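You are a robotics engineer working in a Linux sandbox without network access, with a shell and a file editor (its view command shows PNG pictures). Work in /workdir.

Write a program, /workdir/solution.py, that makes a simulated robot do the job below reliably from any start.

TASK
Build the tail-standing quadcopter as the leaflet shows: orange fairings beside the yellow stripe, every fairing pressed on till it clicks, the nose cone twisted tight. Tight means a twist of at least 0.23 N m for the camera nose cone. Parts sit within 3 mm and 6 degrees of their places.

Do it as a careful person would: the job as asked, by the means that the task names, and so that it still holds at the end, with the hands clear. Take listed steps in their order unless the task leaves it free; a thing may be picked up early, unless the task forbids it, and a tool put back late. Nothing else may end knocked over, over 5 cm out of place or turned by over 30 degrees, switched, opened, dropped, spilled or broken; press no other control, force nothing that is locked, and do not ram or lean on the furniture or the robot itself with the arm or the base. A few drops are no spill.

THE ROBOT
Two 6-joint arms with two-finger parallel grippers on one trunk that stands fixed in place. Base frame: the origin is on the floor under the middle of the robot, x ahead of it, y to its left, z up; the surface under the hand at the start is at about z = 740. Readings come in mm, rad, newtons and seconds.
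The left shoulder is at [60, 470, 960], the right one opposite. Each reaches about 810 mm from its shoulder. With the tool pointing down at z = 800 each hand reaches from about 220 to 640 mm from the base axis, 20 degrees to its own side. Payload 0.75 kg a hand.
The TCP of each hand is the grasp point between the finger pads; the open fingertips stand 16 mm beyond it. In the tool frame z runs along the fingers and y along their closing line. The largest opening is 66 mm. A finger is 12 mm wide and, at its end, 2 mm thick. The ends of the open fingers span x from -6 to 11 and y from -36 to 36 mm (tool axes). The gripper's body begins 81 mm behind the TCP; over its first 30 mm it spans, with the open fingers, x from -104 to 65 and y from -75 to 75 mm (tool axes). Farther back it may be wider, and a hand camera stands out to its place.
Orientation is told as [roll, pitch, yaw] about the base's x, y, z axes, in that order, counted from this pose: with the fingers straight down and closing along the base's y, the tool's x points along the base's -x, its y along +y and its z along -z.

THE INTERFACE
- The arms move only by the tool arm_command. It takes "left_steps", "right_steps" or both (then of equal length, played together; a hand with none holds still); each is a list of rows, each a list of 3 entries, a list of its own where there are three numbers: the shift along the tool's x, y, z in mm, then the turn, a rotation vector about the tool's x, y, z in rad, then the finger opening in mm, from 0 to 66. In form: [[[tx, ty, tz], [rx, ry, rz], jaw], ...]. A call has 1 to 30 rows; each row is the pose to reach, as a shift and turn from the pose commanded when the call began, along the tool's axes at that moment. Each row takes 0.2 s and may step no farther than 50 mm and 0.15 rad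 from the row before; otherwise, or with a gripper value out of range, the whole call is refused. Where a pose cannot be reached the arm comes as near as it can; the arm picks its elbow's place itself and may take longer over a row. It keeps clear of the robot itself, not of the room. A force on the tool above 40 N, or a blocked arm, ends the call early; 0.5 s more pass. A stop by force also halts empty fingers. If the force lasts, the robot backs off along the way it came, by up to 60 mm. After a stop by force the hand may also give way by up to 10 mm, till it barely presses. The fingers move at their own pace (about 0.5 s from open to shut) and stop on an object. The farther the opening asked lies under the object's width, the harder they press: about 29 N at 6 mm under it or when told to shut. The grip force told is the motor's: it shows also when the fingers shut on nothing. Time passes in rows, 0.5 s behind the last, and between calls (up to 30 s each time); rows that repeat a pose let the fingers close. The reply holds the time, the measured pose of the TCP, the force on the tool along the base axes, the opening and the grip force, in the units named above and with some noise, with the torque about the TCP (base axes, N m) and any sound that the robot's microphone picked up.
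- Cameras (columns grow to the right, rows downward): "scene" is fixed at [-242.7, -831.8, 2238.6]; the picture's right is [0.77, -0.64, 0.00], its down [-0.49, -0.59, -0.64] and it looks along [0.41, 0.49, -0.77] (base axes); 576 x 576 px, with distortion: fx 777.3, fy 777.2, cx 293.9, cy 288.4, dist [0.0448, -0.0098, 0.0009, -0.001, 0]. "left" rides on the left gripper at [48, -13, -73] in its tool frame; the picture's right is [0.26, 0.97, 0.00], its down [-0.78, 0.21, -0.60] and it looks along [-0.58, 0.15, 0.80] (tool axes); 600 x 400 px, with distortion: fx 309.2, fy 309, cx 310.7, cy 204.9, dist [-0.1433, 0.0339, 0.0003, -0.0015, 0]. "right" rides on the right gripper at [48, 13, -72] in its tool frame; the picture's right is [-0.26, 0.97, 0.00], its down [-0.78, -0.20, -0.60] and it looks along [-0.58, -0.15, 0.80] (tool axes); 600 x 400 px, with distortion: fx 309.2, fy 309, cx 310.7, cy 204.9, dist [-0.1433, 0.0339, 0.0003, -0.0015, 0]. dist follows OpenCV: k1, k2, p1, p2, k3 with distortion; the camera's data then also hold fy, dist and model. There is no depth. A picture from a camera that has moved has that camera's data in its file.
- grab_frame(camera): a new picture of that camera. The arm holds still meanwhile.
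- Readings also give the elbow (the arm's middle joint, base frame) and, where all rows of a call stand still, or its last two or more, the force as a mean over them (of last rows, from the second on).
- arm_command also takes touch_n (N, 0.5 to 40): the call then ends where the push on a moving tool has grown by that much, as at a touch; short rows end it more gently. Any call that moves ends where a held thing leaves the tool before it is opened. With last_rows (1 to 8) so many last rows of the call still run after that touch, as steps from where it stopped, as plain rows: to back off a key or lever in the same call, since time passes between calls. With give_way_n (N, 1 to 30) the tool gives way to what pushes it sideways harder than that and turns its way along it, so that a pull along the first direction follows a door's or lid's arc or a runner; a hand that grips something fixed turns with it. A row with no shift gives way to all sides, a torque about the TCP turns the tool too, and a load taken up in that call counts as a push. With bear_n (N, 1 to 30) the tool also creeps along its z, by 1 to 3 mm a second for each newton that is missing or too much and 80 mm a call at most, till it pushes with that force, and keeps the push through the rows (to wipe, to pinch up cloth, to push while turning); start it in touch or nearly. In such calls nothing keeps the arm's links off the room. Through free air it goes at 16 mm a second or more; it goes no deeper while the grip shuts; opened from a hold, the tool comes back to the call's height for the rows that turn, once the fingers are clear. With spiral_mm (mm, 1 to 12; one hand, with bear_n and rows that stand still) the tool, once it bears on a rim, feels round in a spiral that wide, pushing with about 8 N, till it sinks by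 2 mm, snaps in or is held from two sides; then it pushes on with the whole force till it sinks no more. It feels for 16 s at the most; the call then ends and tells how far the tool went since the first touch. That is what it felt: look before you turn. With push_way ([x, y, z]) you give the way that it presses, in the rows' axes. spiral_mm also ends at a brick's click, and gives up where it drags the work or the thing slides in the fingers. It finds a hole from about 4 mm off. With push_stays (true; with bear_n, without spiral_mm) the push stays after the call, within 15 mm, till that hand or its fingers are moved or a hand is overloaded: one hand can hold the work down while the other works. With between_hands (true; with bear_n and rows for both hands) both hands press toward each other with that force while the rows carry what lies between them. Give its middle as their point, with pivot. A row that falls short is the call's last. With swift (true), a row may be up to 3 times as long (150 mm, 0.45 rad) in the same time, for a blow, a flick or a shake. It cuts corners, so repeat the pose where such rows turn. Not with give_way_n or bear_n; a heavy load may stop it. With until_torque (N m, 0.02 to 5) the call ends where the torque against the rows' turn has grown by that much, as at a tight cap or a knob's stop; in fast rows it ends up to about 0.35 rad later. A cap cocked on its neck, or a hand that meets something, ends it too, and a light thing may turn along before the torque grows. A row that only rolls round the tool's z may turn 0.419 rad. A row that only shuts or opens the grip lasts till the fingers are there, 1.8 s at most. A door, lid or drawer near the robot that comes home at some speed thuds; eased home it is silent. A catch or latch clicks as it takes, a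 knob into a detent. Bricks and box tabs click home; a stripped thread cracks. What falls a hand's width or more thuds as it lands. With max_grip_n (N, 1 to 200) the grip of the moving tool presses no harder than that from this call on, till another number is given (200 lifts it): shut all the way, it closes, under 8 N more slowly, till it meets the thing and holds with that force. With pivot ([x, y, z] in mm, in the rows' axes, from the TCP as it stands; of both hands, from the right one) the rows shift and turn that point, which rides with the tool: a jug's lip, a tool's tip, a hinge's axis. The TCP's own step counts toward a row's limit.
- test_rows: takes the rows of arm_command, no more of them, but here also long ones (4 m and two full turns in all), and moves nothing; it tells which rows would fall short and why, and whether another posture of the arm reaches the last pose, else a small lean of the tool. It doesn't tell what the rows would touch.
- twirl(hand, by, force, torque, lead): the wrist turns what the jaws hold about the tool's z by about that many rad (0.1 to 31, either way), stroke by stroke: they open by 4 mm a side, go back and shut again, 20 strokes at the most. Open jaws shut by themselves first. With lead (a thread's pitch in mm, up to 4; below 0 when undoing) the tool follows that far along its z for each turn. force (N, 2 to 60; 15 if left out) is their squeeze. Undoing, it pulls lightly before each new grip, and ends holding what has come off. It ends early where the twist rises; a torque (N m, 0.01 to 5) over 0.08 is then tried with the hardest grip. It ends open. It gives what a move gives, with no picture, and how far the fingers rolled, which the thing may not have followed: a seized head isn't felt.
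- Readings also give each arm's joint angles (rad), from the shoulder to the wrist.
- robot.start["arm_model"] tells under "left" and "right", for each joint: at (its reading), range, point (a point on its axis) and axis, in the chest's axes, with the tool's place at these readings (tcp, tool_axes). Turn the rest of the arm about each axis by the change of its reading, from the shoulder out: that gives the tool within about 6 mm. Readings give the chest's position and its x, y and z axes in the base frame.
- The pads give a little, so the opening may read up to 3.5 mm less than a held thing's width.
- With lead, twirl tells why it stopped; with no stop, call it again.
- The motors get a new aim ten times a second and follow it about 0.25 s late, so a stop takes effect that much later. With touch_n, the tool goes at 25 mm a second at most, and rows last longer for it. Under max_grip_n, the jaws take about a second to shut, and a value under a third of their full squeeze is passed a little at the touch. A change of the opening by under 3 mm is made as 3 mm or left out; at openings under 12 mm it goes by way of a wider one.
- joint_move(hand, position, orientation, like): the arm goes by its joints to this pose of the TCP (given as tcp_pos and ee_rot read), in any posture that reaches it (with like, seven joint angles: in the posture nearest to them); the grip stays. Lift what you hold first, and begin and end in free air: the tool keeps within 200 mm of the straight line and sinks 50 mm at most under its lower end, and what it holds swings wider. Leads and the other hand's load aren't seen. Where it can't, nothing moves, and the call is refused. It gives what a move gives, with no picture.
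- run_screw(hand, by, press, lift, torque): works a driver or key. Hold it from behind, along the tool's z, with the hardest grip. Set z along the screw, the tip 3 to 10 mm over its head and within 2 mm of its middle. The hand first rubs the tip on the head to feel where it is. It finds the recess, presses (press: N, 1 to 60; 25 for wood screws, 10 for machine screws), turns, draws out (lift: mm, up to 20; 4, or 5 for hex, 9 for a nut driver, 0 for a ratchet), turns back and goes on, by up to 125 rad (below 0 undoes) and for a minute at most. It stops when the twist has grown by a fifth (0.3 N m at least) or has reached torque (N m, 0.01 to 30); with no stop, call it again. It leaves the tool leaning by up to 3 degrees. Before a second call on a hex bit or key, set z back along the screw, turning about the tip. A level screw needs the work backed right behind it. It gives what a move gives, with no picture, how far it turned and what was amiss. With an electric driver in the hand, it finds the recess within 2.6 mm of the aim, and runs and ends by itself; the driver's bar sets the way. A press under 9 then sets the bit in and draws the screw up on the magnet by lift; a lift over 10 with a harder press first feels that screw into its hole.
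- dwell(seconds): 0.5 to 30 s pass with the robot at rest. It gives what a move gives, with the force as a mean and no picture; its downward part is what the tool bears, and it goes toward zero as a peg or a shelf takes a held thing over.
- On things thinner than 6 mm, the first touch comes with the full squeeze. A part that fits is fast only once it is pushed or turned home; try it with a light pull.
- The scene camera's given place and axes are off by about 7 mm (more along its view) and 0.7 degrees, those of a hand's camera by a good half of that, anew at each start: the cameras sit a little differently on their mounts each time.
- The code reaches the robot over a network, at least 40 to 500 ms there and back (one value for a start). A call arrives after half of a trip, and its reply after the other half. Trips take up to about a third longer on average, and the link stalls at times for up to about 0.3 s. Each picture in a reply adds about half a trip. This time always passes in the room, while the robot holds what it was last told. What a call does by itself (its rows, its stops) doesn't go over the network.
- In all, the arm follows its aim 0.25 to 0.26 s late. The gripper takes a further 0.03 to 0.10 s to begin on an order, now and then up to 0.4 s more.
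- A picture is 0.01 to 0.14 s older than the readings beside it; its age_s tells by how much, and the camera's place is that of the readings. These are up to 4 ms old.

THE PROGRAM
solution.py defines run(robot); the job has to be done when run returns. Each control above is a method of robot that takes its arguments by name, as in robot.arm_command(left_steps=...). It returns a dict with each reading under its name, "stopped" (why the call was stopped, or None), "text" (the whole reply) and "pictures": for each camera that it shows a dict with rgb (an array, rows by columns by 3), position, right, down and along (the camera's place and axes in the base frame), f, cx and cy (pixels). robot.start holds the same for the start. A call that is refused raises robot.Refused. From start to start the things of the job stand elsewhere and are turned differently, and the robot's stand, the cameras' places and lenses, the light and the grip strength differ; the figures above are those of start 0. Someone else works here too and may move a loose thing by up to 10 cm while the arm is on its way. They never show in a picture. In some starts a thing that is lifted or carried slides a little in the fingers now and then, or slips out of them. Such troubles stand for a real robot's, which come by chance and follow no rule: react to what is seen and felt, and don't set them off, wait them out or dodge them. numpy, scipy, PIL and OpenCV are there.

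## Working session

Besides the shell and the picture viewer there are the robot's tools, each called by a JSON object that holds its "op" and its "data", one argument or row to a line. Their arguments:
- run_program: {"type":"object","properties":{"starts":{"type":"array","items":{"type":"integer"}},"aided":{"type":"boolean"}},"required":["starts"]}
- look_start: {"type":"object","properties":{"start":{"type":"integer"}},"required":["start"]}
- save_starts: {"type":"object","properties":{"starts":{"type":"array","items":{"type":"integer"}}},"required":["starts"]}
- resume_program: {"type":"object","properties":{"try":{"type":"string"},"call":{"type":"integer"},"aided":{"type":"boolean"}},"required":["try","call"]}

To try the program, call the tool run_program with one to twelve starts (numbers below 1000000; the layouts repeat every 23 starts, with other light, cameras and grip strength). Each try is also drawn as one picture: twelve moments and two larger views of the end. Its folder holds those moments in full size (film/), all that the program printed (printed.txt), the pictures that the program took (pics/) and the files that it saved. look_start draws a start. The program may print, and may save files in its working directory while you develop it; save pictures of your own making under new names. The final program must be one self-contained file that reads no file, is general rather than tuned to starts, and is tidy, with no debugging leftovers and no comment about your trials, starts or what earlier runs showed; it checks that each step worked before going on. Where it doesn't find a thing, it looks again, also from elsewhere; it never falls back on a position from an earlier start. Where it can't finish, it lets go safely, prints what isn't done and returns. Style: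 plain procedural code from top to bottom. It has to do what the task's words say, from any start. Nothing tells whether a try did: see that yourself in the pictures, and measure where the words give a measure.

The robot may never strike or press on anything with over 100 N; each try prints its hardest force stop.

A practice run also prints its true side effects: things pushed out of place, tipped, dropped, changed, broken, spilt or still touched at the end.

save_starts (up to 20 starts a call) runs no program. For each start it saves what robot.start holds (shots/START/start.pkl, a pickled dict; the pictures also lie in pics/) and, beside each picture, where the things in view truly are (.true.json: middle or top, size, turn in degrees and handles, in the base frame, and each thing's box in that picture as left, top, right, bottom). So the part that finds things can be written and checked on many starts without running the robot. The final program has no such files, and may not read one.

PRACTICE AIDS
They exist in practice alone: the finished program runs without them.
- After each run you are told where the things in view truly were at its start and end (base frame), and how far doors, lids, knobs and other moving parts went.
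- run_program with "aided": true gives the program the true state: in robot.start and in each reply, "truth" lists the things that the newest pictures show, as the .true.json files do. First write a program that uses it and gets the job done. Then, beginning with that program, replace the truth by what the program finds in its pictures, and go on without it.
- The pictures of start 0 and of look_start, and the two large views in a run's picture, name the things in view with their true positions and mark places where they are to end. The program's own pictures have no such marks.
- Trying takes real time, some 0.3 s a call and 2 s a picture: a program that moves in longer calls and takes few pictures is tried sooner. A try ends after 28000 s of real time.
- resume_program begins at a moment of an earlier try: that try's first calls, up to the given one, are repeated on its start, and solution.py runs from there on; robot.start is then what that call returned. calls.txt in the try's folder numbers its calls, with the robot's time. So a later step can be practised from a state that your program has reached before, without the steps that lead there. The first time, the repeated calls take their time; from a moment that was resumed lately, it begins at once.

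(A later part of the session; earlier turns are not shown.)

```bash
cd /workdir; cat src/watch.py
```

```text
# ---------------------------------------------------------------- keeping track of things

def rest_of(thing):
    return max(KINDS[thing['kind']]['rests'], key=lambda rest: rest[2, :3] @ thing['T'][2, :3])


def flattened(thing):
    """A thing's pose, put back on the table's level."""
    level = levelled(thing['T'] @ inv(rest_of(thing)))
    level[2, 3] = world['jig'][2, 3]
    return level @ rest_of(thing)


def motors_on_stand():
    return [thing for thing in things_of('motor') if thing['seat'] and thing['seat'][0] == 'stand']


def fits(fit):
    return fit['share'] > 0.3 and fit['colour'] > 0.4 and fit['share'] + fit['colour'] > 1.05


def shifts_within(reach):
    return np.array(list(itertools.product(range(-reach, reach + 1), range(-reach, reach + 1), (-1.2, 0, 1.2))))


def measure_loose(view, thing, others):
    """The best fit of a thing on the table at or near its known pose; lettering and shadows make for false fits nearby."""
    kind, shape, T = thing['kind'], KINDS[thing['kind']]['shape'], flattened(thing)
    spin = 0.005 if kind == 'cone' and not is_lying(T) else 0.1
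    fit = measure(view, kind, T, others, 4.0, spin)
    if fit['share'] > 0.7 or sharpness(view, T) < 0.7 or kind == 'leaflet':
        return fit
    angles = np.arange(-0.4, 0.41, 0.05) if kind in ('battery', 'wing') or is_lying(T) else [0]
    starts = scan(view, shape, [turned(T, angle, middle_of(shape)) for angle in angles], shifts_within(12), others)
    return max([fit] + [measure(view, kind, start, others, 1.5, 0.4 * spin) for start in starts], key=evidence)


def recheck(view, thing):
    """Measure a thing on the table anew if the picture is clear enough for that, and forget it if it isn't there."""
    kind, others = thing['kind'], bodies_but(thing)
    pixels, shown = showing(view, KINDS[kind]['shape'], thing['T'], others)
    if shown < (0.6 if kind == 'leaflet' else 0.3) or sharpness(view, thing['T']) < 0.3:
        return
    clear = clarity(view, thing['T'], shown)
    gone = shown > 0.5 and colour_share(view, kind, pixels) < 0.2
    if clear > 0.6 * min(thing['clarity'], 1.0):
        fit = measure_loose(view, thing, others)
        note('recheck', kind, gap(fit['T'], thing['T'])[[0, 1, 2, 5]], clear, fit['share'], fit['colour'], shown)
        gone = not fits(fit) and (gone or (clear > 0.3 and (shown > 0.6 or fit['colour'] < 0.3)))
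        if fits(fit):
            thing.update(T=fit['T'], seen_in=view['number'], fit=fit, clarity=clear)
            for motor in motors_on_stand() if kind == 'stand' else ():
                motor['T'] = seat_pose(motor['seat'])
    if gone:
        note('gone', kind, thing['T'][:3, 3], clear)
        forget(thing, *(motors_on_stand() if kind == 'stand' else ()))


def reconsider(view, thing):
    """A thing whose edges fit poorly may have fallen over, and a fallen fairing is much like a standing one:
    take the pose that fits clearly better, if there is one."""
    old, fairing = thing['fit'], KINDS[thing['kind']]['shape'] is FAIRING
    fit = best_guess(view, thing['kind'], bodies_but(thing)) if (old['shown'] > 0.6 if fairing else old['share'] < 0.6) else None
    if fit and np.linalg.norm((fit['T'] - thing['T'])[:2, 3]) < 90 and evidence(fit) > 1.25 * evidence(old) + 10:
        if fit['share'] + fit['colour'] > old['share'] + old['colour'] - 0.05 and (fit['share'] > 0.6 or not fairing):
            note('reconsidered', thing['kind'], gap(fit['T'], thing['T']))
            thing.update(T=fit['T'], fit=fit)


def facing(eye, T):
    """How squarely the lens of a cone at T is seen from a place."""
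    lens = T @ LENS
    return unit(eye - lens[:3, 3]) @ lens[:3, 2]


def lens_roughness(view, detail, T, others):
    """The picture's detail where the lens of a cone at T would be, or nan where that can't be seen face on."""
    points = apply(T @ LENS, [(r * np.cos(a + r), r * np.sin(a + r), 0.3) for r in (1.5, 3.5, 5.5, 7) for a in np.arange(12) * np.pi / 6])
    pixels = pixels_of(view, points)
    seen = in_picture(view, pixels) & ~hidden(points, view['T'][:3, 3], others)
    if facing(view['T'][:3, 3], T) < 0.62 or seen.mean() < 0.8:
        return np.nan
    return np.median(sample(detail, pixels[None, seen]))


def face_cone(view, cone):
    """Only its lens, the one rough spot on the smooth dome, tells how the cone is turned. Tells whether it was seen face on.

    A turn that was measured face on gives way to a poorer measurement only if the lens is seen not to be there."""
    others, scale, light = bodies_but(cone), sharpness(view, cone['T'] @ LENS), np.log(view['rgb'].mean(2) + 4)
    detail = np.abs(cv2.GaussianBlur(light, (0, 0), 0.7 * scale) - cv2.GaussianBlur(light, (0, 0), 1.6 * scale))
    poses = [cone['T'] @ pose(R=Rz(angle)) for angle in np.arange(60) * np.pi / 30]
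    rough = np.array([lens_roughness(view, detail, T, others) for T in poses])
    seen, absent = (rough > 0.048).any(), rough[0] < 0.03
    if not (seen or absent):
        return False
    starts = (np.nanargmax(rough) + np.arange(-6, 7)) % 60 if seen else np.flatnonzero(np.isnan(rough))[::2]
    starts = [k for k in starts if not rough[k] < 0.6 * np.nanmax(rough)]
    T = max((measure(view, 'cone', poses[k], others, 0.5, 0.1) for k in starts), key=evidence)['T']
    faced = seen and facing(view['T'][:3, 3], T) > 0.8
    if faced or absent or not cone['faced']:
        cone.update(T=T, faced=faced)
    note('lens', seen, np.degrees(bearing(T[:3, 0])), facing(view['T'][:3, 3], T))
    return faced


def is_cocked(T):
    return T[2, 2] < np.cos(0.06)


def measure_cone(view, T, others):
    """The best fit of the cone on its neck, turned as at T: upright or, if that is clearly better, cocked on the neck's rim."""
    upright = raised(world['fuselage'], SHOULDER_RING) @ pose(R=Rz(bearing((inv(world['fuselage']) @ T)[:3, 0])))
    best = max((measure(view, 'cone', raised(upright, height), others, 0.8, 0.005, 1.0) for height in (0.5, 2.5)), key=evidence)
    if best['share'] > 0.6:
        return best
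    starts = [raised(upright, 4) @ pose(R=turn(Rz(heading)[:, 0] * 0.13)) for heading in np.arange(8) * np.pi / 4]
    fit = max((measure(view, 'cone', start, others, 1.5, 0.005, 1.5, 0.04) for start in starts + [T]), key=evidence)
    return fit if is_cocked(fit['T']) and fit['share'] > 0.45 and fit['count'] > 1.3 * best['count'] else best


def measure_seated(view, kind, seat, T, others):
    """The best fit of a part in a seat: near T, swung as far as a wing's play allows, or as high as it may have stuck."""
    if kind == 'cone':
        return measure_cone(view, T, others)
    shift, spin = dict(slot=(0.5, 0.025), bay=(0.6, 0.02), stand=(2.0, 0)).get(seat[0], (1.5, 0))
    best = measure(view, kind, T, others, shift, spin, 1.0)
    for swing in np.arange(-0.09, 0.1, 0.03) if seat[0] == 'slot' else ():
        fit = measure(view, kind, turned(seat_pose(seat), swing), others, shift, spin, 1.0)
        if fit['count'] > 1.1 * best['count'] + 3:
            best = fit
    if seat[0] == 'stand' and best['share'] < 0.6:
        starts = scan(view, MOTOR, [T], shifts_within(8), others)
        best = max([best] + [measure(view, kind, start, others, 1.5, 0, 1.0) for start in starts], key=evidence)
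    for height in np.arange(4, SEATS[seat[0]][0] + 2, 4) if best['share'] < 0.6 else ():
        fit = measure(view, kind, raised(seat_pose(seat), height), others, shift, spin, 2.0)
        if fit['share'] > best['share'] + 0.15 and fit['count'] > best['count']:
            best = fit
    return best


def least_shown(kind):
    """How much of a seated part must show for it to be judged; motors and the battery are mostly sunk in their seats."""
    return dict(motor=0.15, battery=0.12).get(kind, 0.3)


def is_home(thing):
    return not is_cocked(thing['T']) if thing['kind'] == 'cone' else gap(thing['T'], seat_pose(thing['seat']))[2] < 2


def remeasure(view, thing):
    """Measure a seated part anew. Tells whether it is there, or gives None if the picture can't tell."""
    others = bodies_but(thing)
    if showing(view, KINDS[thing['kind']]['shape'], thing['T'], others)[1] < least_shown(thing['kind']):
        return None
    fit = measure_seated(view, thing['kind'], thing['seat'], thing['T'], others)
    there = fit['share'] > 0.38 and (fits(fit) or fit['share'] > 0.6)
    if there:
        thing.update(T=fit['T'], seen_in=view['number'])
    return there


def remeasure_fuselage(view):
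    """The fuselage has a little play in the jig, so its place is taken anew from every close picture."""
    guess = nudged(world['fuselage'], 0.3 * gap(world['jig'] @ pose(R=Rz(world['stripe'])), world['fuselage']))
    top = np.eye(6)
    top[:3, 3:] = np.cross([0, 0, FUSELAGE_TOP], np.eye(3)).T
    spread = top @ np.diag([0.5, 0.5, 0.25, 0.001, 0.001, 0.01]) ** 2 @ top.T
    fit = match(view, FUSELAGE, guess, spread, bodies_but(), (4, 3, 2, 1.5))
    note('fuselage', apply(fit['T'], [0, 0, FUSELAGE_TOP]) - apply(world['jig'], [0, 0, FUSELAGE_TOP]), fit['share'], fit['count'])
    if fit['share'] > 0.5 and fit['count'] > 60:
        world['fuselage'] = fit['T']


def discover_seated(view, kind, seat):
    """Add the part that the picture shows in a seat that was thought to be empty, if there is one."""
    T, others = seat_pose(seat), bodies_but()
    if sharpness(view, T) > 0.8 and showing(view, KINDS[kind]['shape'], T, others)[1] > 1.6 * least_shown(kind):
        fit = measure_seated(view, kind, seat, T, others)
        if fit['share'] > 0.45 and (kind == 'motor' or fit['colour'] > 0.7):
            thing = add_thing(kind, fit['T'], seat)
            thing['done'] = seat[0] not in ('stand', 'cap') and is_home(thing)


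def observe(view):
    """Bring the list of things up to date with a picture."""
    for thing in sorted(world['things'], key=lambda thing: -sharpness(view, thing['T'])):
        if thing['seat'] is None and (view['camera'] in HANDS or thing['clarity'] < 0.3):
            recheck(view, thing)
    for kind in list(KINDS)[1:]:
        for seat in vacant_seats(kind):
            if missing(kind) and (seat[0] == 'stand' or seat in world['entered']):
                discover_seated(view, kind, seat)
        while missing(kind) and discover(view, kind):
            pass


def take_turn(hand):
    """Get the other arm out of the way."""
    return park(other(hand))


def outlooks(point, distance, hands, shape=None, T=None, others=()):
    """Postures from which a hand's camera sees a point, or the body around it: the easy and unhindered ones first."""
    solids, found = surroundings(), []
    for hand in hands:
        outward = bearing(point - arms[hand]['shoulder'])
        for swing, dip in itertools.product((0, -0.45, 0.45, -0.9, 0.9), (1.05, 0.85, 0.65, 0.45)):
            tool = viewpoint(hand, point, outward + swing, dip, distance)
            q = joints_for(hand, tool, 598.0)
            if q is not None and tool[2, 3] > world['jig'][2, 3] + 90:
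                points = point[None] if shape is None else apply(T, shape['stuffing'][::5])
                blocked = hidden(points, (tool @ camera_mount(hand))[:3, 3], bodies_but() if shape is None else others).mean()
                cost = strain(q) + 3 * crowding(hand, q, 66, solids) + 5 * blocked + (dip - 0.85) ** 2 + 0.3 * swing ** 2
                if cost < np.inf:
                    found.append((cost + 1.0 * (hand != hands[0]), hand, q))
    return [entry[1:] for entry in sorted(found, key=lambda entry: entry[0])]


def look_from(hand, q):
    """A picture from this posture with the fingers out of the way, or None."""
    if not arms[hand]['held']:
        arms[hand]['jaw'] = 66.0
    return look(hand) if take_turn(hand) and travel(hand, q) else None


def nearest_hands(point):
    return sorted(HANDS, key=lambda hand: np.linalg.norm(point - arms[hand]['shoulder']))


def look_over(point, distance=330.0, choice=0):
    """Look at a place on the table with the nearer hand, and note what is there."""
    found = outlooks(np.array([point[0], point[1], world['jig'][2, 3] + 20]), distance, nearest_hands(np.r_[point[:2], 0]))
    view = look_from(*found[choice % len(found)]) if found else None
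    if view:
        observe(view)


def hints(kind):
    """Places at which the scene camera, with both arms out of the way, shows something like a thing of this kind."""
    if not (park('left') and park('right')):
        return []
    view, places = look('scene'), []
    observe(view)
    for _, T in search(view, kind, KINDS[kind]['rests'], bodies_but()) if missing(kind) else ():
        place = apply(T, middle_of(KINDS[kind]['shape']))
        if all(np.linalg.norm(place - known) > 70 for known in places):
            places.append(place)
    return places[:3]


def seek(kind, near):
    """Look for the missing things of a kind: near a place, where the scene camera hints at them, and then all over the table."""
    places = sorted(itertools.product((350, 530, 700), range(-450, 451, 180)), key=lambda place: np.linalg.norm(near[:2] - place))
    if missing(kind):
        look_over(near, 250.0)
    hinted = hints(kind) if missing(kind) else []
    stops = [(place, 230.0, choice) for choice in (0, 5) for place in hinted] + [(near, 230.0, 5)]
    for stop in stops + [(place, 330.0, 0) for place in places] + [(place, 240.0, 6) for place in places]:
        if missing(kind):
            look_over(*stop)


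def inspect(hand, thing, view):
    """The picture in which a seated part is found: this one or, if it leaves doubt, one from a better place. Else None."""
    if remeasure(view, thing):
        return view
    shape = KINDS[thing['kind']]['shape']
    middle = apply(thing['T'], middle_of(shape))
    for hand, q in outlooks(middle, 180.0, (hand, other(hand)), shape, thing['T'], bodies_but(thing))[:7:3]:
        view = look_from(hand, q)
        if view and remeasure(view, thing):
            return view
    return None


def find_lens(cone):
    """Look at the seated cone from one side after another till its lens is seen face on. Tells whether it was."""
    found = outlooks(apply(cone['T'], middle_of(CONE)), 190.0, HANDS, CONE, cone['T'], bodies_but(cone))
    for _ in range(min(3, len(found))):
        square = [facing((tool_at(hand, q) @ camera_mount(hand))[:3, 3], cone['T']) for hand, q in found]
        view = look_from(*found.pop(np.argmax(np.minimum(square, 0.9))))
        if view and remeasure(view, cone) and face_cone(view, cone):
            return True
    return False


# ---------------------------------------------------------------- getting ready

def jig_candidates(view):
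    return [T for _, T in search(view, 'jig', KINDS['jig']['rests'], [])[:5]] if view else []


def place_jig(T):
    world['first_jig'] = world['jig'] = pose([*T[:2, 3], TABLE_HEIGHT], levelled(T)[:3, :3])


def find_jig():
    """Find the jig with the scene camera or, failing that, with the hands' cameras from high above the table."""
    view = look('scene')
    for T in jig_candidates(view):
        fit = max((measure(view, 'jig', T @ pose(R=Rz(yaw)), (), 5.0, 0.1) for yaw in np.arange(-3, 4) * np.pi / 14), key=evidence)
        note('scene jig', fit['T'][:3, 3], bearing(fit['T'][:3, 0]), fit['share'])
        if fit['share'] > 0.45 and fit['count'] > 500:
            place_jig(fit['T'])
            observe(view)
            return True
    for hand, q in outlooks(np.array([np.mean(TABLE_X), 0, TABLE_HEIGHT + 120]), 380.0, HANDS)[::3]:
        view = look_from(hand, q)
        for T in jig_candidates(view):
            place_jig(T)
            if sight_jig(view):
                observe(view)
                park(hand)
                observe(look('scene'))
                return True
        place_jig(pose())
    return False


def stripe_votes(view):
    """For each quarter turn of the fuselage, how well the picture shows the yellow stripe where it would then be."""
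    votes = []
    for k in range(4):
        points = apply(world['jig'] @ pose(R=Rz(k * QUARTER_TURN)), [(-28.5, y, z) for y in (-3, 3) for z in range(76, 123, 5)])
        pixels = pixels_of(view, points)
        seen = pixels[in_picture(view, pixels) & ~hidden(points, view['T'][:3, 3], [(JIG, world['jig'])], 0.4)].round().astype(int)
        votes.append((2 * tints(view)['yellow'][seen[:, 1], seen[:, 0]] - 1).sum())
    return np.array(votes)


def learn_arm(hand):
    """Look at the jig from the postures that tell most about this arm's errors. Gives the votes for the stripe, or None."""
    tried, votes = [], []
    solids = surroundings()
    while len(votes) < 8 and len(tried) < 14:
        target = world['jig'][:3, 3] + [0, 0, 100]
        outward, best = bearing(target - arms[hand]['shoulder']), (-np.inf,)
        choices = ((-0.8, -0.4, 0, 0.4, 0.8), (0.45, 0.7, 0.95), (190, 240), (-1.2, -0.6, 0, 0.6, 1.2))
        for choice in itertools.product(*choices if votes else ((0, -0.3, 0.3), (0.7, 0.9), (240, 290), (0,))):
            tool = viewpoint(hand, target, outward + choice[0], *choice[1:])
            q = joints_for(hand, tool, 595.0)
            if q is not None and choice not in tried and q[4] > 0.25 and tool[2, 3] > target[2] + 75:
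                gain = np.linalg.slogdet(jig_spread(hand, q))[1] if votes else 0
                if gain > best[0] and gaps(balls_of(hand, q, 66), solids).min() > 25:
                    best = gain, choice, q
        if len(best) == 1:
            break
        tried.append(best[1])
        view = look_from(hand, best[2])
        if view and sight_jig(view):
            votes.append(stripe_votes(view))
    return np.sum(votes, 0) if len(votes) >= 5 else None


def get_ready(robot):
    """Find the jig, learn both arms' errors on it, and find the parts. Tells whether the work can begin."""
    begin(robot)
    for hand in HANDS:
        arms[hand]['rest'] = rest_posture(hand, np.array(robot.start['pictures']['scene']['position']))
        drive(hand, [arms[hand]['q'] - [0, 0.15, 0, 0, 0, 0], arms[hand]['rest']])
    if not find_jig():
        return False
    votes = np.zeros(4)
    for hand in HANDS[::-1]:
        seen = learn_arm(hand)
        if seen is None:
            return False
        votes += seen
        side = np.sign(arms[hand]['shoulder'][1])
        for x, y in ((600, 130), (430, 200), (560, 350)):
            look_over((x, side * y))
    note('stripe', votes)
    world['stripe'] = votes.argmax() * QUARTER_TURN
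    world['fuselage'] = world['jig'] @ pose(R=Rz(world['stripe']))
    world['ready'] = True
    for kind in list(KINDS)[1:]:
        seek(kind, (things_of('stand')[0]['T'] if kind == 'motor' and things_of('stand') else world['jig'])[:3, 3])
    return True
```

```bash
cd /workdir; cat src/find.py; cat pm.py; cat dv.py; ls runs | tail -12
```

```text
# ---------------------------------------------------------------- finding things by colour and outline

def corners_of(shape):
    return np.vstack([hull[3] for hull in shape['hulls']])


def resting(shape, up):
    """The pose in which a body rests on the table, with its middle over the origin and this direction of its own upward."""
    up = unit(np.array(up, float))
    across = unit(np.cross(up, [1e-6, 0, 1]))
    R = np.array([np.cross(across, up), across, up])
    return pose([*-(R @ middle_of(shape))[:2], -(corners_of(shape) @ up).min()], R)


def is_lying(T):
    return T[2, 2] < 0.7


def stuffing_of(shape):
    """Points spread evenly through the inside of a body."""
    corners = corners_of(shape)
    points = np.random.default_rng(0).uniform(corners.min(0), corners.max(0), (20000, 3))
    inside = [(points @ planes[:, :3].T + planes[:, 3]).max(1) < -1 for planes, _, _, _ in shape['hulls']]
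    return points[np.any(inside, 0)][:200]


def kind_of(shape, tint, count, period, span, standing, *fallen):
    """period is the turn after which it looks the same (0: any), and span the range of turns in which its outline is sought.
    standing lists its upright pose on the table, and fallen the directions of its own that point up when it has fallen over."""
    shape['stuffing'] = stuffing_of(shape)
    return dict(shape=shape, tint=tint, count=count, period=period, span=span, rests=standing + [resting(shape, up) for up in fallen])


FULL, QUARTER_TURN = 2 * np.pi, np.pi / 2
NOSE_DOWN = [(np.cos(tilt), 0, -np.sin(tilt)) for tilt in (0.15, 0.5, 0.85, 1.2)]
KINDS = dict(
    jig=kind_of(JIG, 'solid', 1, FULL, 0, [pose()]),
    leaflet=kind_of(LEAFLET, 'solid', 1, FULL, 1.4, [pose((-70, 0, 0))]),
    stand=kind_of(STAND, 'white', 1, np.pi, np.pi, [pose()]),
    battery=kind_of(BATTERY, 'blue', 1, QUARTER_TURN, QUARTER_TURN, [pose()], (1, 0, 0), (0, 0, -1)),
    orange=kind_of(FAIRING, 'orange', 2, 0, 0, [pose()], *NOSE_DOWN),
    cone=kind_of(CONE, 'dark', 1, FULL, 0, [pose()], (1, 0, -0.31)),
    white=kind_of(FAIRING, 'white', 2, 0, 0, [pose()], *NOSE_DOWN),
    wing=kind_of(WING, 'dark', 4, FULL, FULL, [pose((-45, 0, 0))], (0.169, 1, 0), (0.169, -1, 0)),
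    motor=kind_of(MOTOR, 'solid', 4, 0, 0, [], (1, 0, 0.143), (0, 0, -1)))
TABLE_X, TABLE_Y = (240, 900), (-640, 560)
WORK_SPACE = new_shape()
add_hull(WORK_SPACE, list(itertools.product(TABLE_X, TABLE_Y, (0, 80))))


def table_grid(step):
    return np.array([(x, y, world['jig'][2, 3]) for x in np.arange(*TABLE_X, step) for y in np.arange(*TABLE_Y, step)])


def above(value, level, width):
    return np.clip((value - level) / width + 0.5, 0, 1)


def without_holes(tint):
    """A colour's map with what its patches span, such as lettering on them, counted in."""
    full, square = np.zeros_like(tint), np.ones((5, 5), np.uint8)
    patches = cv2.dilate((tint > 0.5).astype(np.uint8), square)
    for border in cv2.findContours(patches, cv2.RETR_EXTERNAL, cv2.CHAIN_APPROX_SIMPLE)[0]:
        if cv2.contourArea(border) > 100:
            span = cv2.erode(cv2.fillConvexPoly(np.zeros_like(tint), cv2.convexHull(border), 1.0), square)
            if (span * tint).sum() > 0.4 * span.sum():
                full += span
    return np.minimum(tint + full, 1)


def tints(view):
    """For each colour that matters, how well every pixel has it; colours are judged against that of the table."""
    if 'tints' not in view:
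        level = np.log(view['tone'] + 4)
        points = table_grid(15)
        points = points[in_picture(view, pixels_of(view, points)) & ~hidden(points, view['T'][:3, 3], bodies_but(), 2.0)]
        table = sample(level, pixels_of(view, points)[None])[0] if len(points) else np.zeros((0, 3))
        table = table[table[:, 0] - table[:, 2] < -0.12]
        colours = world.setdefault(('table', view['camera']), [])
        if len(table) >= (200 if colours else 20):
            colours.append(np.median(table, 0))
        level -= np.median(colours or [np.log([85, 100, 112])], 0).astype(np.float32)
        light, warmth = level.mean(2), level[..., 0] - level[..., 2]
        lime = level[..., 1] - (level[..., 0] + level[..., 2]) / 2
        dark = above(warmth - 3 * lime - 0.15 * light, 0.24, 0.16) * above(-light, 0.2, 0.2)
        dark *= above(-warmth, -0.36, 0.12) * above(warmth, -0.2, 0.15)
        white = above(warmth, 0.17, 0.12) * above(-warmth, -0.7, 0.2) * above(light + 4 * lime, -0.65, 0.3)
        view['tints'] = dict(dark=dark, white=white, solid=np.maximum(dark, above(warmth, 0.14, 0.12)),
                             orange=above(warmth, 0.9, 0.3), blue=without_holes(above(-warmth, 0.2, 0.15)),
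                             yellow=above(warmth, 0.9, 0.3) * above(lime, 0.12, 0.1))
    return view['tints']


def things_of(*kinds):
    return [thing for thing in world['things'] if thing['kind'] in kinds]


def thing_at(*seat):
    return next((thing for thing in world['things'] if thing['seat'] == seat), None)


def add_thing(kind, T, seat=None):
    """seat is None on the table, misses lists the holds with which a move failed, done tells that it is fitted for good,
    seen_in and clarity are the number and the clarity of the picture in which it was last measured,
    and faced tells that a cone's turn is known from seeing its lens face on."""
    world['things'].append(dict(kind=kind, T=T, seat=seat, misses=[], done=False, seen_in=0, clarity=0.0, faced=False))
    return world['things'][-1]


def forget(*gone):
    world['things'] = [thing for thing in world['things'] if not any(thing is lost for lost in gone)]


def is_known(thing):
    return any(thing is known for known in world['things'])


def missing(kind):
    return KINDS[kind]['count'] - len(things_of(kind))


def bodies_but(*left_out):
    """The jig and all known things, each as (shape, pose)."""
    things = [thing for thing in world['things'] if not any(thing is gone for gone in left_out)]
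    return [(JIG, world['jig'])] + [(KINDS[thing['kind']]['shape'], thing['T']) for thing in things]


def on_level(view, pixel, height):
    """The point at this height that a pixel shows."""
    eye, ray = view['T'][:3, 3], view['T'][:3, :3] @ rays_of(view['lens'], pixel)[0]
    return eye + ray * (height - eye[2]) / min(ray[2], -1e-3)


def colour_maps(view, kind, others):
    """What each pixel is worth inside a thing's outline, and what it costs just outside."""
    free = view['free'] & (cv2.dilate(cover(view, others), np.ones((3, 3), np.uint8)) == 0)
    if view['camera'] == 'scene':
        free &= cover(view, [(WORK_SPACE, pose((0, 0, world['jig'][2, 3])))]) > 0
    tint = tints(view)[KINDS[kind]['tint']] * free
    return np.dstack([2 * tint - free, tint]).astype(np.float32)


def slide(view, shape, poses, maps, reach, size=16):
    """Slide each pose across the table by up to reach mm. Gives the best fit of an outline to the colours, and its pose."""
    middle = apply(poses[0], middle_of(shape))
    centre = pixels_of(view, middle)
    shapes = [outlines(view, shape, T) for T in poses]
    if not all(shapes):
        return -1.0, poses[0]
    zoom = size / max(np.abs(polygon - centre).max() for polygons in shapes for polygon in polygons)
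    half, rim = size + size // 8, np.ones((size // 4 + 1,) * 2, np.uint8)
    steps = int(reach * zoom * view['lens']['f'] / apply(inv(view['T']), middle)[2] + 0.7)
    patch = cv2.warpAffine(maps, np.c_[zoom * np.eye(2), half + steps - zoom * centre], (2 * (half + steps) + 1,) * 2)
    gain, loss = cv2.split(patch)
    best = (-np.inf,)
    for T, polygons in zip(poses, shapes):
        inside = filled([(polygon - centre) * zoom + half for polygon in polygons], (2 * half + 1,) * 2).astype(np.float32)
        around = cv2.dilate(inside, rim) - inside
        score = (cv2.matchTemplate(gain, inside / inside.sum(), cv2.TM_CCORR)
                 - cv2.matchTemplate(loss, around / around.sum(), cv2.TM_CCORR))
        if score.max() > best[0]:
            best = score.max(), T, np.array(np.unravel_index(score.argmax(), score.shape))[::-1] - steps
    return best[0], pose(on_level(view, centre + best[2] / zoom, middle[2]) - middle) @ best[1]


def search(view, kind, rests, others):
    """Poses on the table at which the picture may show a thing of this kind beside the other bodies, with their scores."""
    shape = KINDS[kind]['shape']
    maps = colour_maps(view, kind, others)
    middle, extent = middle_of(shape), max(hull[2] for hull in shape['hulls'])
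    step = max(60.0, 0.6 * extent)
    seen = cv2.integral(maps[..., 1])
    found = []
    for rest in rests:
        span = FULL if is_lying(rest) else KINDS[kind]['span']
        yaws = np.arange(-span / 2, span / 2 + 0.01, np.pi / 9)
        for cell in table_grid(step):
            X = apply(inv(view['T']), cell + [0, 0, apply(rest, middle)[2]])
            if X[2] < max(50.0, 0.7 * np.hypot(X[0], X[1])):
                continue
            scale, centre = view['lens']['f'] / X[2], project(view['lens'], X)
            (u0, v0), (u1, v1) = np.clip([centre - 0.6 * step * scale, centre + 0.6 * step * scale], 0, maps.shape[1::-1]).astype(int)
            if seen[v1, u1] + seen[v0, u0] - seen[v0, u1] - seen[v1, u0] < 0.3 * (min(extent, 0.6 * step) * scale) ** 2:
                continue
            score, T = slide(view, shape, [pose(cell, Rz(yaw)) @ rest for yaw in yaws], maps, 0.6 * step)
            for fine in (0.15, 0.06):
                if score > 0.1:
                    spins = [0] if len(yaws) == 1 else fine * np.array([0, -1, 1, -2, 2])
                    score, T = slide(view, shape, [turned(T, spin, middle) for spin in spins], maps, 0.3 * extent, 32)
            x, y, _ = apply(T, middle)
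            if score > 0.2 and TABLE_X[0] < x < TABLE_X[1] and TABLE_Y[0] < y < TABLE_Y[1]:
                found.append((score, T))
    best = []
    for score, T in sorted(found, key=lambda entry: -entry[0]):
        if all(np.abs(gap(T, better) / [4, 4, 4, 0.1, 0.1, 0.1]).max() > 1 for _, better in best):
            best.append((score, T))
    return best[:8 * len(rests)]


def sharpness(view, T):
    """Pixels to the millimetre at a pose."""
    return view['lens']['f'] / np.linalg.norm(T[:3, 3] - view['T'][:3, 3])


def showing(view, shape, T, others):
    """The pixels at which points spread through a body show, and what share of those points they are."""
    points = apply(T, shape['stuffing'])
    X = apply(inv(view['T']), points)
    pixels = project(view['lens'], X)
    seen = np.flatnonzero((X[:, 2] > 0.6 * np.hypot(X[:, 0], X[:, 1])) & in_picture(view, pixels, 1))
    seen = seen[~hidden(points[seen], view['T'][:3, 3], others, 0.5)]
    return pixels[seen].round().astype(int), len(seen) / len(points)


def clarity(view, T, shown):
    """How well a picture tells a thing's place on the table: from near, from above and unhidden."""
    return sharpness(view, T) * unit(view['T'][:3, 3] - T[:3, 3])[2] * shown


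def colour_share(view, kind, pixels):
    return tints(view)[KINDS[kind]['tint']][pixels[:, 1], pixels[:, 0]].mean() if len(pixels) else 0.0


def colour_gain(view, kind, T, rival):
    """By what share of its outline a part at T covers its own colour better than at a rival pose."""
    worth = 2 * tints(view)[KINDS[kind]['tint']] - 1
    new, old = (cover(view, [(KINDS[kind]['shape'], place)]).astype(bool) & view['free'] for place in (T, rival))
    return (worth[new].sum() - worth[old].sum()) / max(old.sum(), 1)


def spread_about(point, T, sizes):
    """The covariance of the nudges of a pose that shift it and turn it about a point by these sizes."""
    lever = np.eye(6)
    lever[:3, 3:] = np.cross(point - T[:3, 3], np.eye(3)).T
    return lever @ np.diag(sizes) ** 2 @ lever.T


def foot_blueness(view, T, others):
    """How blue the least blue belt near the foot of a battery at T is, or nan where that end can't be seen."""
    belt = [(*corner[::order], z) for corner in itertools.product((-11, -9, -7, 7, 9, 11), (-13.9, 13.9))
            for order in (1, -1) for z in (-1, 0, 1)]
    values = []
    for height in (2, 4, 6, 8):
        points = apply(T @ pose((0, 0, height)), belt)
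        pixels = pixels_of(view, points)
        seen = in_picture(view, pixels) & ~hidden(points, view['T'][:3, 3], [(BATTERY, T)] + list(others))
        if seen.sum() < 9:
            return np.nan
        red, _, blue = sample(view['tone'], pixels[None, seen])[0].T
        values.append(np.median(blue - red))
    return max(min(values), 0) + 10


def right_way_round(view, T, others):
    """The battery's outline is the same end over end, so its pose is reversed if the black band shows at the other end."""
    reverse = T @ END_OVER_END
    return reverse if sharpness(view, T) > 0.5 and foot_blueness(view, T, others) > 1.4 * foot_blueness(view, reverse, others) else T


def measure(view, kind, T, others, shift=4.0, spin=0.1, rise=0.7, rock=0.002):
    """Lay a resting thing's edges on the picture. Adds how much of it shows, and how much of that has its colour."""
    shape = KINDS[kind]['shape']
    if is_lying(T):
        rock = 0.15 if shape is FAIRING else 0.05
        spread = spread_about(apply(T, middle_of(shape)), T, [shift, shift, rise + 0.5, rock, rock, 1.5 * spin])
    else:
        spread = np.diag([shift, shift, rise, rock, rock, spin if KINDS[kind]['period'] else 1e-4]) ** 2
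    far = np.clip((1.5 * max(shift, rise) + 1) * sharpness(view, T), 2.5, 9)
    fit = match(view, shape, T, spread, others, np.geomspace(far, 1.5, 5))
    if kind == 'battery':
        fit['T'] = right_way_round(view, fit['T'], others)
    pixels, fit['shown'] = showing(view, shape, fit['T'], others)
    fit['colour'] = colour_share(view, kind, pixels)
    return fit


def evidence(fit):
    """The edge samples that fit, less a part of those that don't."""
    return fit['count'] * (1.4 - 0.4 / max(fit['share'], 0.01))


def best_guess(view, kind, others):
    """The best fit of a thing of this kind on the table beside the other bodies, or None. Only close pictures show fallen things."""
    shape, close, found = KINDS[kind]['shape'], view['camera'] in HANDS and world['ready'], []
    doubt = dict(motor=0.0, battery=0.5).get(kind, 0.15)
    for score, T in search(view, kind, [rest for rest in KINDS[kind]['rests'] if close or not is_lying(rest)], others):
        if not is_lying(T) or clarity(view, T, 1.0) > 0.5:
            fit = measure(view, kind, T, others, 10.0 if kind == 'leaflet' else 4.0)
            fit['worth'] = score + fit['share'] * min(1, 0.5 + fit['shown']) - doubt * is_lying(T)
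            sound = fit['share'] > 0.45 and fit['colour'] > 0.55 and fit['worth'] > 0.85
            if sound and gaps(balls_in(shape, fit['T']), solids_of(others)).min() > -7:
                found.append(fit)
    best = max(found, key=lambda fit: fit['worth'], default=None)
    if best and shape is FAIRING:
        rivals = [fit for fit in found if np.linalg.norm((fit['T'] - best['T'])[:3] @ [*middle_of(shape), 1]) < 25]
        return max(rivals, key=lambda fit: evidence(fit) + 40 * fit['worth'])
    if best and shape is BATTERY:
        return max(found, key=lambda fit: fit['worth'] + 3 * colour_gain(view, kind, fit['T'], best['T']))
    return best


def discover(view, kind):
    """Add the thing of this kind that the picture shows best among those not yet known. Tells whether there is one."""
    fit = best_guess(view, kind, bodies_but())
    if fit:
        add_thing(kind, fit['T']).update(seen_in=view['number'], fit=fit, clarity=0.5 * clarity(view, fit['T'], fit['shown']))
        note('found', view['camera'], kind, fit['T'][:3, 3], fit['T'][:3, 2], fit['worth'], fit['share'])
    return fit is not None
import sys,cv2,glob,numpy as np
from mont import mont,gam
run=glob.glob('runs/'+sys.argv[1]+'*')[0]; ims=[]
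for n in sys.argv[4:]:
    f=glob.glob(f'{run}/pics/{int(n):03d}_*.png')[0]; i=gam(cv2.imread(f)[...,::-1],0.7)
    if 'scene' not in f: i=i[::-1,::-1]
    i=i.copy(); cv2.putText(i,f.split('/')[-1],(5,15),0,0.5,(255,255,0),1); ims.append(i)
mont(ims,'v/a.png',int(sys.argv[2]),float(sys.argv[3]))
# offline access to the program's modules
import os,sys,glob
os.chdir('/workdir')
for f in ['head','vision','parts','arm','calib']+[x for x in ['hand','find','plan','watch','task'] if os.path.exists(f'src/{x}.py')]+['dbg']: exec(compile(open(f'/workdir/src/{f}.py').read(),f+'.py','exec'))
from mont import load, mont, gam, stream
def use(e):
    w,a=copy.deepcopy(e['snap']); world.clear(); world.update(w); world.setdefault('sightings',[]); arms.update(a); world['reply']=e['state']
def view_of(e,cal=None):
    use(e)
    if cal:
        for h in HANDS: arms[h]['errors']=cal[1][1][h]['errors']
        world['jig']=cal[1][0]['jig']
    c=e['cam']; v=make_view(e['r']['pictures'][c]); v['camera']=c; v['number']=-1
    if c in HANDS:
        v['q']=arms[c]['q'].copy(); v['T']=tool_pose(c)@camera_mount(c)
        if 'finger_free' in globals(): v['free']=finger_free(c,v)
    return v
def cp(path): return pickle.load(open(glob.glob('/workdir/runs/'+path)[0],'rb'))
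def calls(run): return stream(glob.glob(f'/workdir/runs/{run}*')[0]+'/calls.pkl')
def overlay(view,bodies,scale=2,box=None,g=0.6,colors=[(255,0,0),(0,255,0),(255,255,0),(0,255,255),(255,0,255)],hide=(),free=False):
    im=gam(view['rgb'].astype(np.uint8),g)
    if free: im=np.where(view['free'][...,None],im,(im*np.array([1,0.8,0.5])).astype(np.uint8))
    im=cv2.resize(im,None,fx=scale,fy=scale,interpolation=cv2.INTER_CUBIC)
    for i,(s,T) in enumerate(bodies):
        _,_,uv,n=visible_edges(view,s,T,list(bodies)+list(hide))
        for u in uv:
            p=((u+0.5)*scale-0.5).round().astype(int); cv2.circle(im,(int(p[0]),int(p[1])),1 if scale>=3 else 0,colors[i%len(colors)],-1)
    if box is not None:
        c,w,h=box; c=pixels_of(view,np.array(c,float)) if len(c)==3 else c
        x0=int(np.clip(c[0]-w/2,0,view['rgb'].shape[1]-w)*scale); y0=int(np.clip(c[1]-h/2,0,view['rgb'].shape[0]-h)*scale); im=im[y0:y0+int(h*scale),x0:x0+int(w*scale)]
    if view.get('camera')!='scene': im=im[::-1,::-1]
    return np.ascontiguousarray(im)
def rectify(v,T,ur,vr,s=4,g=0.5,grid=10):
    # plane = T's x (columns) and y (rows)
    U,V=np.meshgrid(np.arange(ur[0],ur[1],1/s),np.arange(vr[0],vr[1],1/s)); P=np.stack([U,V,0*U],-1)
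    im=gam(np.clip(sample(v['rgb'],pixels_of(v,apply(T,P))),0,255).astype(np.uint8),g)
    for u in range(int(np.ceil(ur[0]/grid)*grid),int(ur[1]),grid):
        for w in range(int(np.ceil(vr[0]/grid)*grid),int(vr[1]),grid): cv2.circle(im,(int((u-ur[0])*s),int((w-vr[0])*s)),2 if u==0 or w==0 else 1,(255,0,0),-1)
        if u%(2*grid)==0: cv2.putText(im,str(u),(int((u-ur[0])*s)-10,12),0,0.4,(0,0,255),1)
    for w in range(int(np.ceil(vr[0]/grid/2)*grid*2),int(vr[1]),2*grid): cv2.putText(im,str(w),(2,int((w-vr[0])*s)+4),0,0.4,(0,0,255),1)
    return im
def plot(panels,cols,out='v/a.png',W=420,H=330):
    ims=[]
    for title,series in panels:
        im=np.full((H,W,3),255,np.uint8); X=np.concatenate([s[0] for s in series]); Y=np.concatenate([s[1] for s in series])
        x0,x1,y0,y1=X.min(),X.max(),Y.min(),Y.max(); f=lambda x,y:(int(30+(x-x0)/(x1-x0+1e-9)*(W-40)),int(H-20-(y-y0)/(y1-y0+1e-9)*(H-40)))
        cv2.line(im,f(x0,0),f(x1,0),(200,200,200)); cv2.line(im,f(0,y0),f(0,y1),(200,200,200))
        for s,c in zip(series,[(220,0,0),(0,150,0),(0,0,230),(0,0,0),(230,140,0),(160,0,160)]*3):
            for x,y in zip(s[0],s[1]): cv2.circle(im,f(x,y),2,c,-1)
            if len(s)>2: cv2.polylines(im,[np.array([f(x,y) for x,y in zip(s[0],s[1])])],False,c)
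        cv2.putText(im,f'{title} x[{x0:.1f},{x1:.1f}] y[{y0:.1f},{y1:.1f}]',(5,14),0,0.45,(0,0,0),1); ims.append(im)
    mont(ims,out,cols)
063_start289
063_start314
064_start290
064_start292
064_start293
064_start294
064_start295
064_start296
064_start297
064_start298
064_start299
064_start337
```

```bash
cd /workdir; ls runs/064_start295 runs/064_start297; head -5 runs/064_start295/calls.txt; cat runs/064_start295/printed.txt; ls runs/064_start295/pics | tail -5; cat runs/064_start295/pics/570_*.json | head -50; python3 pm.py 064_start297 5 0.62 $(seq 100 2 128)
```

```text
runs/064_start295:
calls.txt
film
film.png
pics
printed.txt
solution.py

runs/064_start297:
calls.txt
film
film.png
pics
printed.txt
solution.py
1 0.8 s joint_move
2 4.8 s arm_command
3 5.6 s joint_move
4 8.6 s arm_command
5 8.7 s grab_frame
Not done: battery in bay 0; cone in nose 0; nose cone twisted tight
589_right.png
592_right.json
592_right.png
595_right.json
595_right.pngcat: 'runs/064_start295/pics/570_*.json': No such file or directory
Traceback (most recent call last):
  File "/workdir/pm.py", line 5, in <module>
    f=glob.glob(f'{run}/pics/{int(n):03d}_*.png')[0]; i=gam(cv2.imread(f)[...,::-1],0.7)
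      ~~~~~~~~~~~~~~~~~~~~~~~~~~~~~~~~~~~~~~~~~~~^^^
IndexError: list index out of range
```

View /workdir/v/a.png

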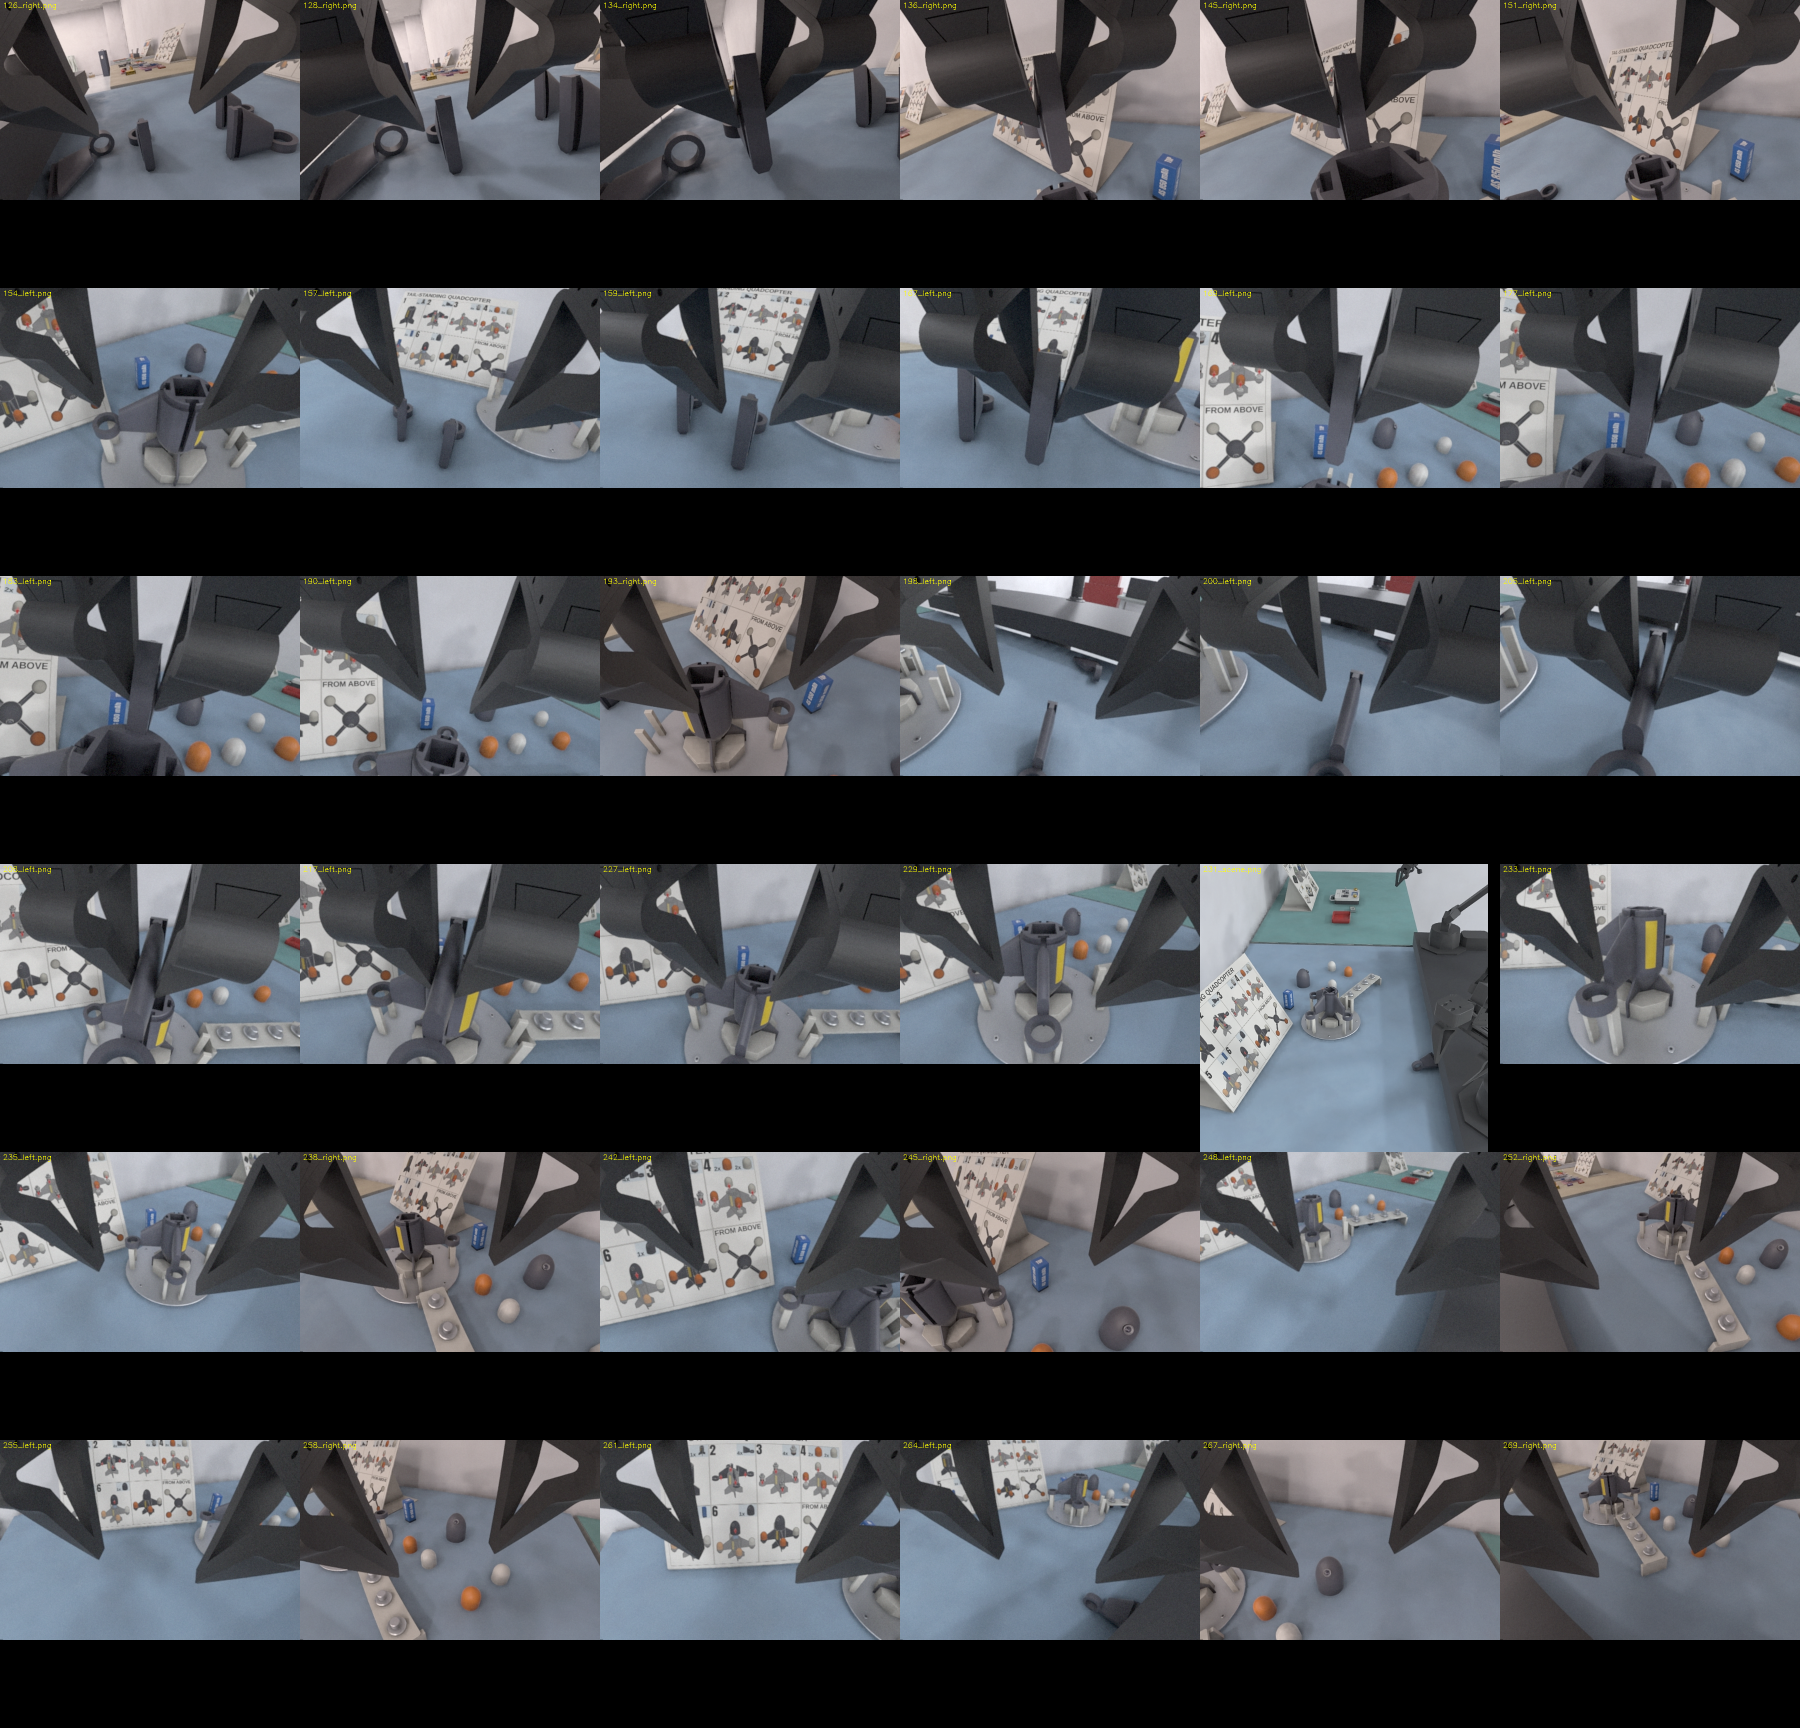

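```bash
cd /workdir; n=$(ls runs/064_start297/pics/*.png | sed 's/.*\///; s/_.*//' | awk '$1+0>=48 && $1+0<=126' | sort -un | tr '\n' ' '); echo $n; python3 pm.py 064_start297 6 0.52 $n; cat runs/064_start295/pics/569_*.json
```

```text
050 052 055 057 060 062 065 067 070 072 081 083 091 095 097 103 105 112 114 122 126
{"position": [550.3, -135.6, 908.0], "right": [0.5036, 0.8496, 0.1571], "down": [0.2358, -0.3101, 0.921], "along": [0.8311, -0.4268, -0.3564], "f": 309.2, "cx": 310.7, "cy": 204.9, "fy": 309.0, "dist": [-0.1433, 0.0339, 0.0003, -0.0015, 0], "model": "radial", "age_s": 0.046}
```

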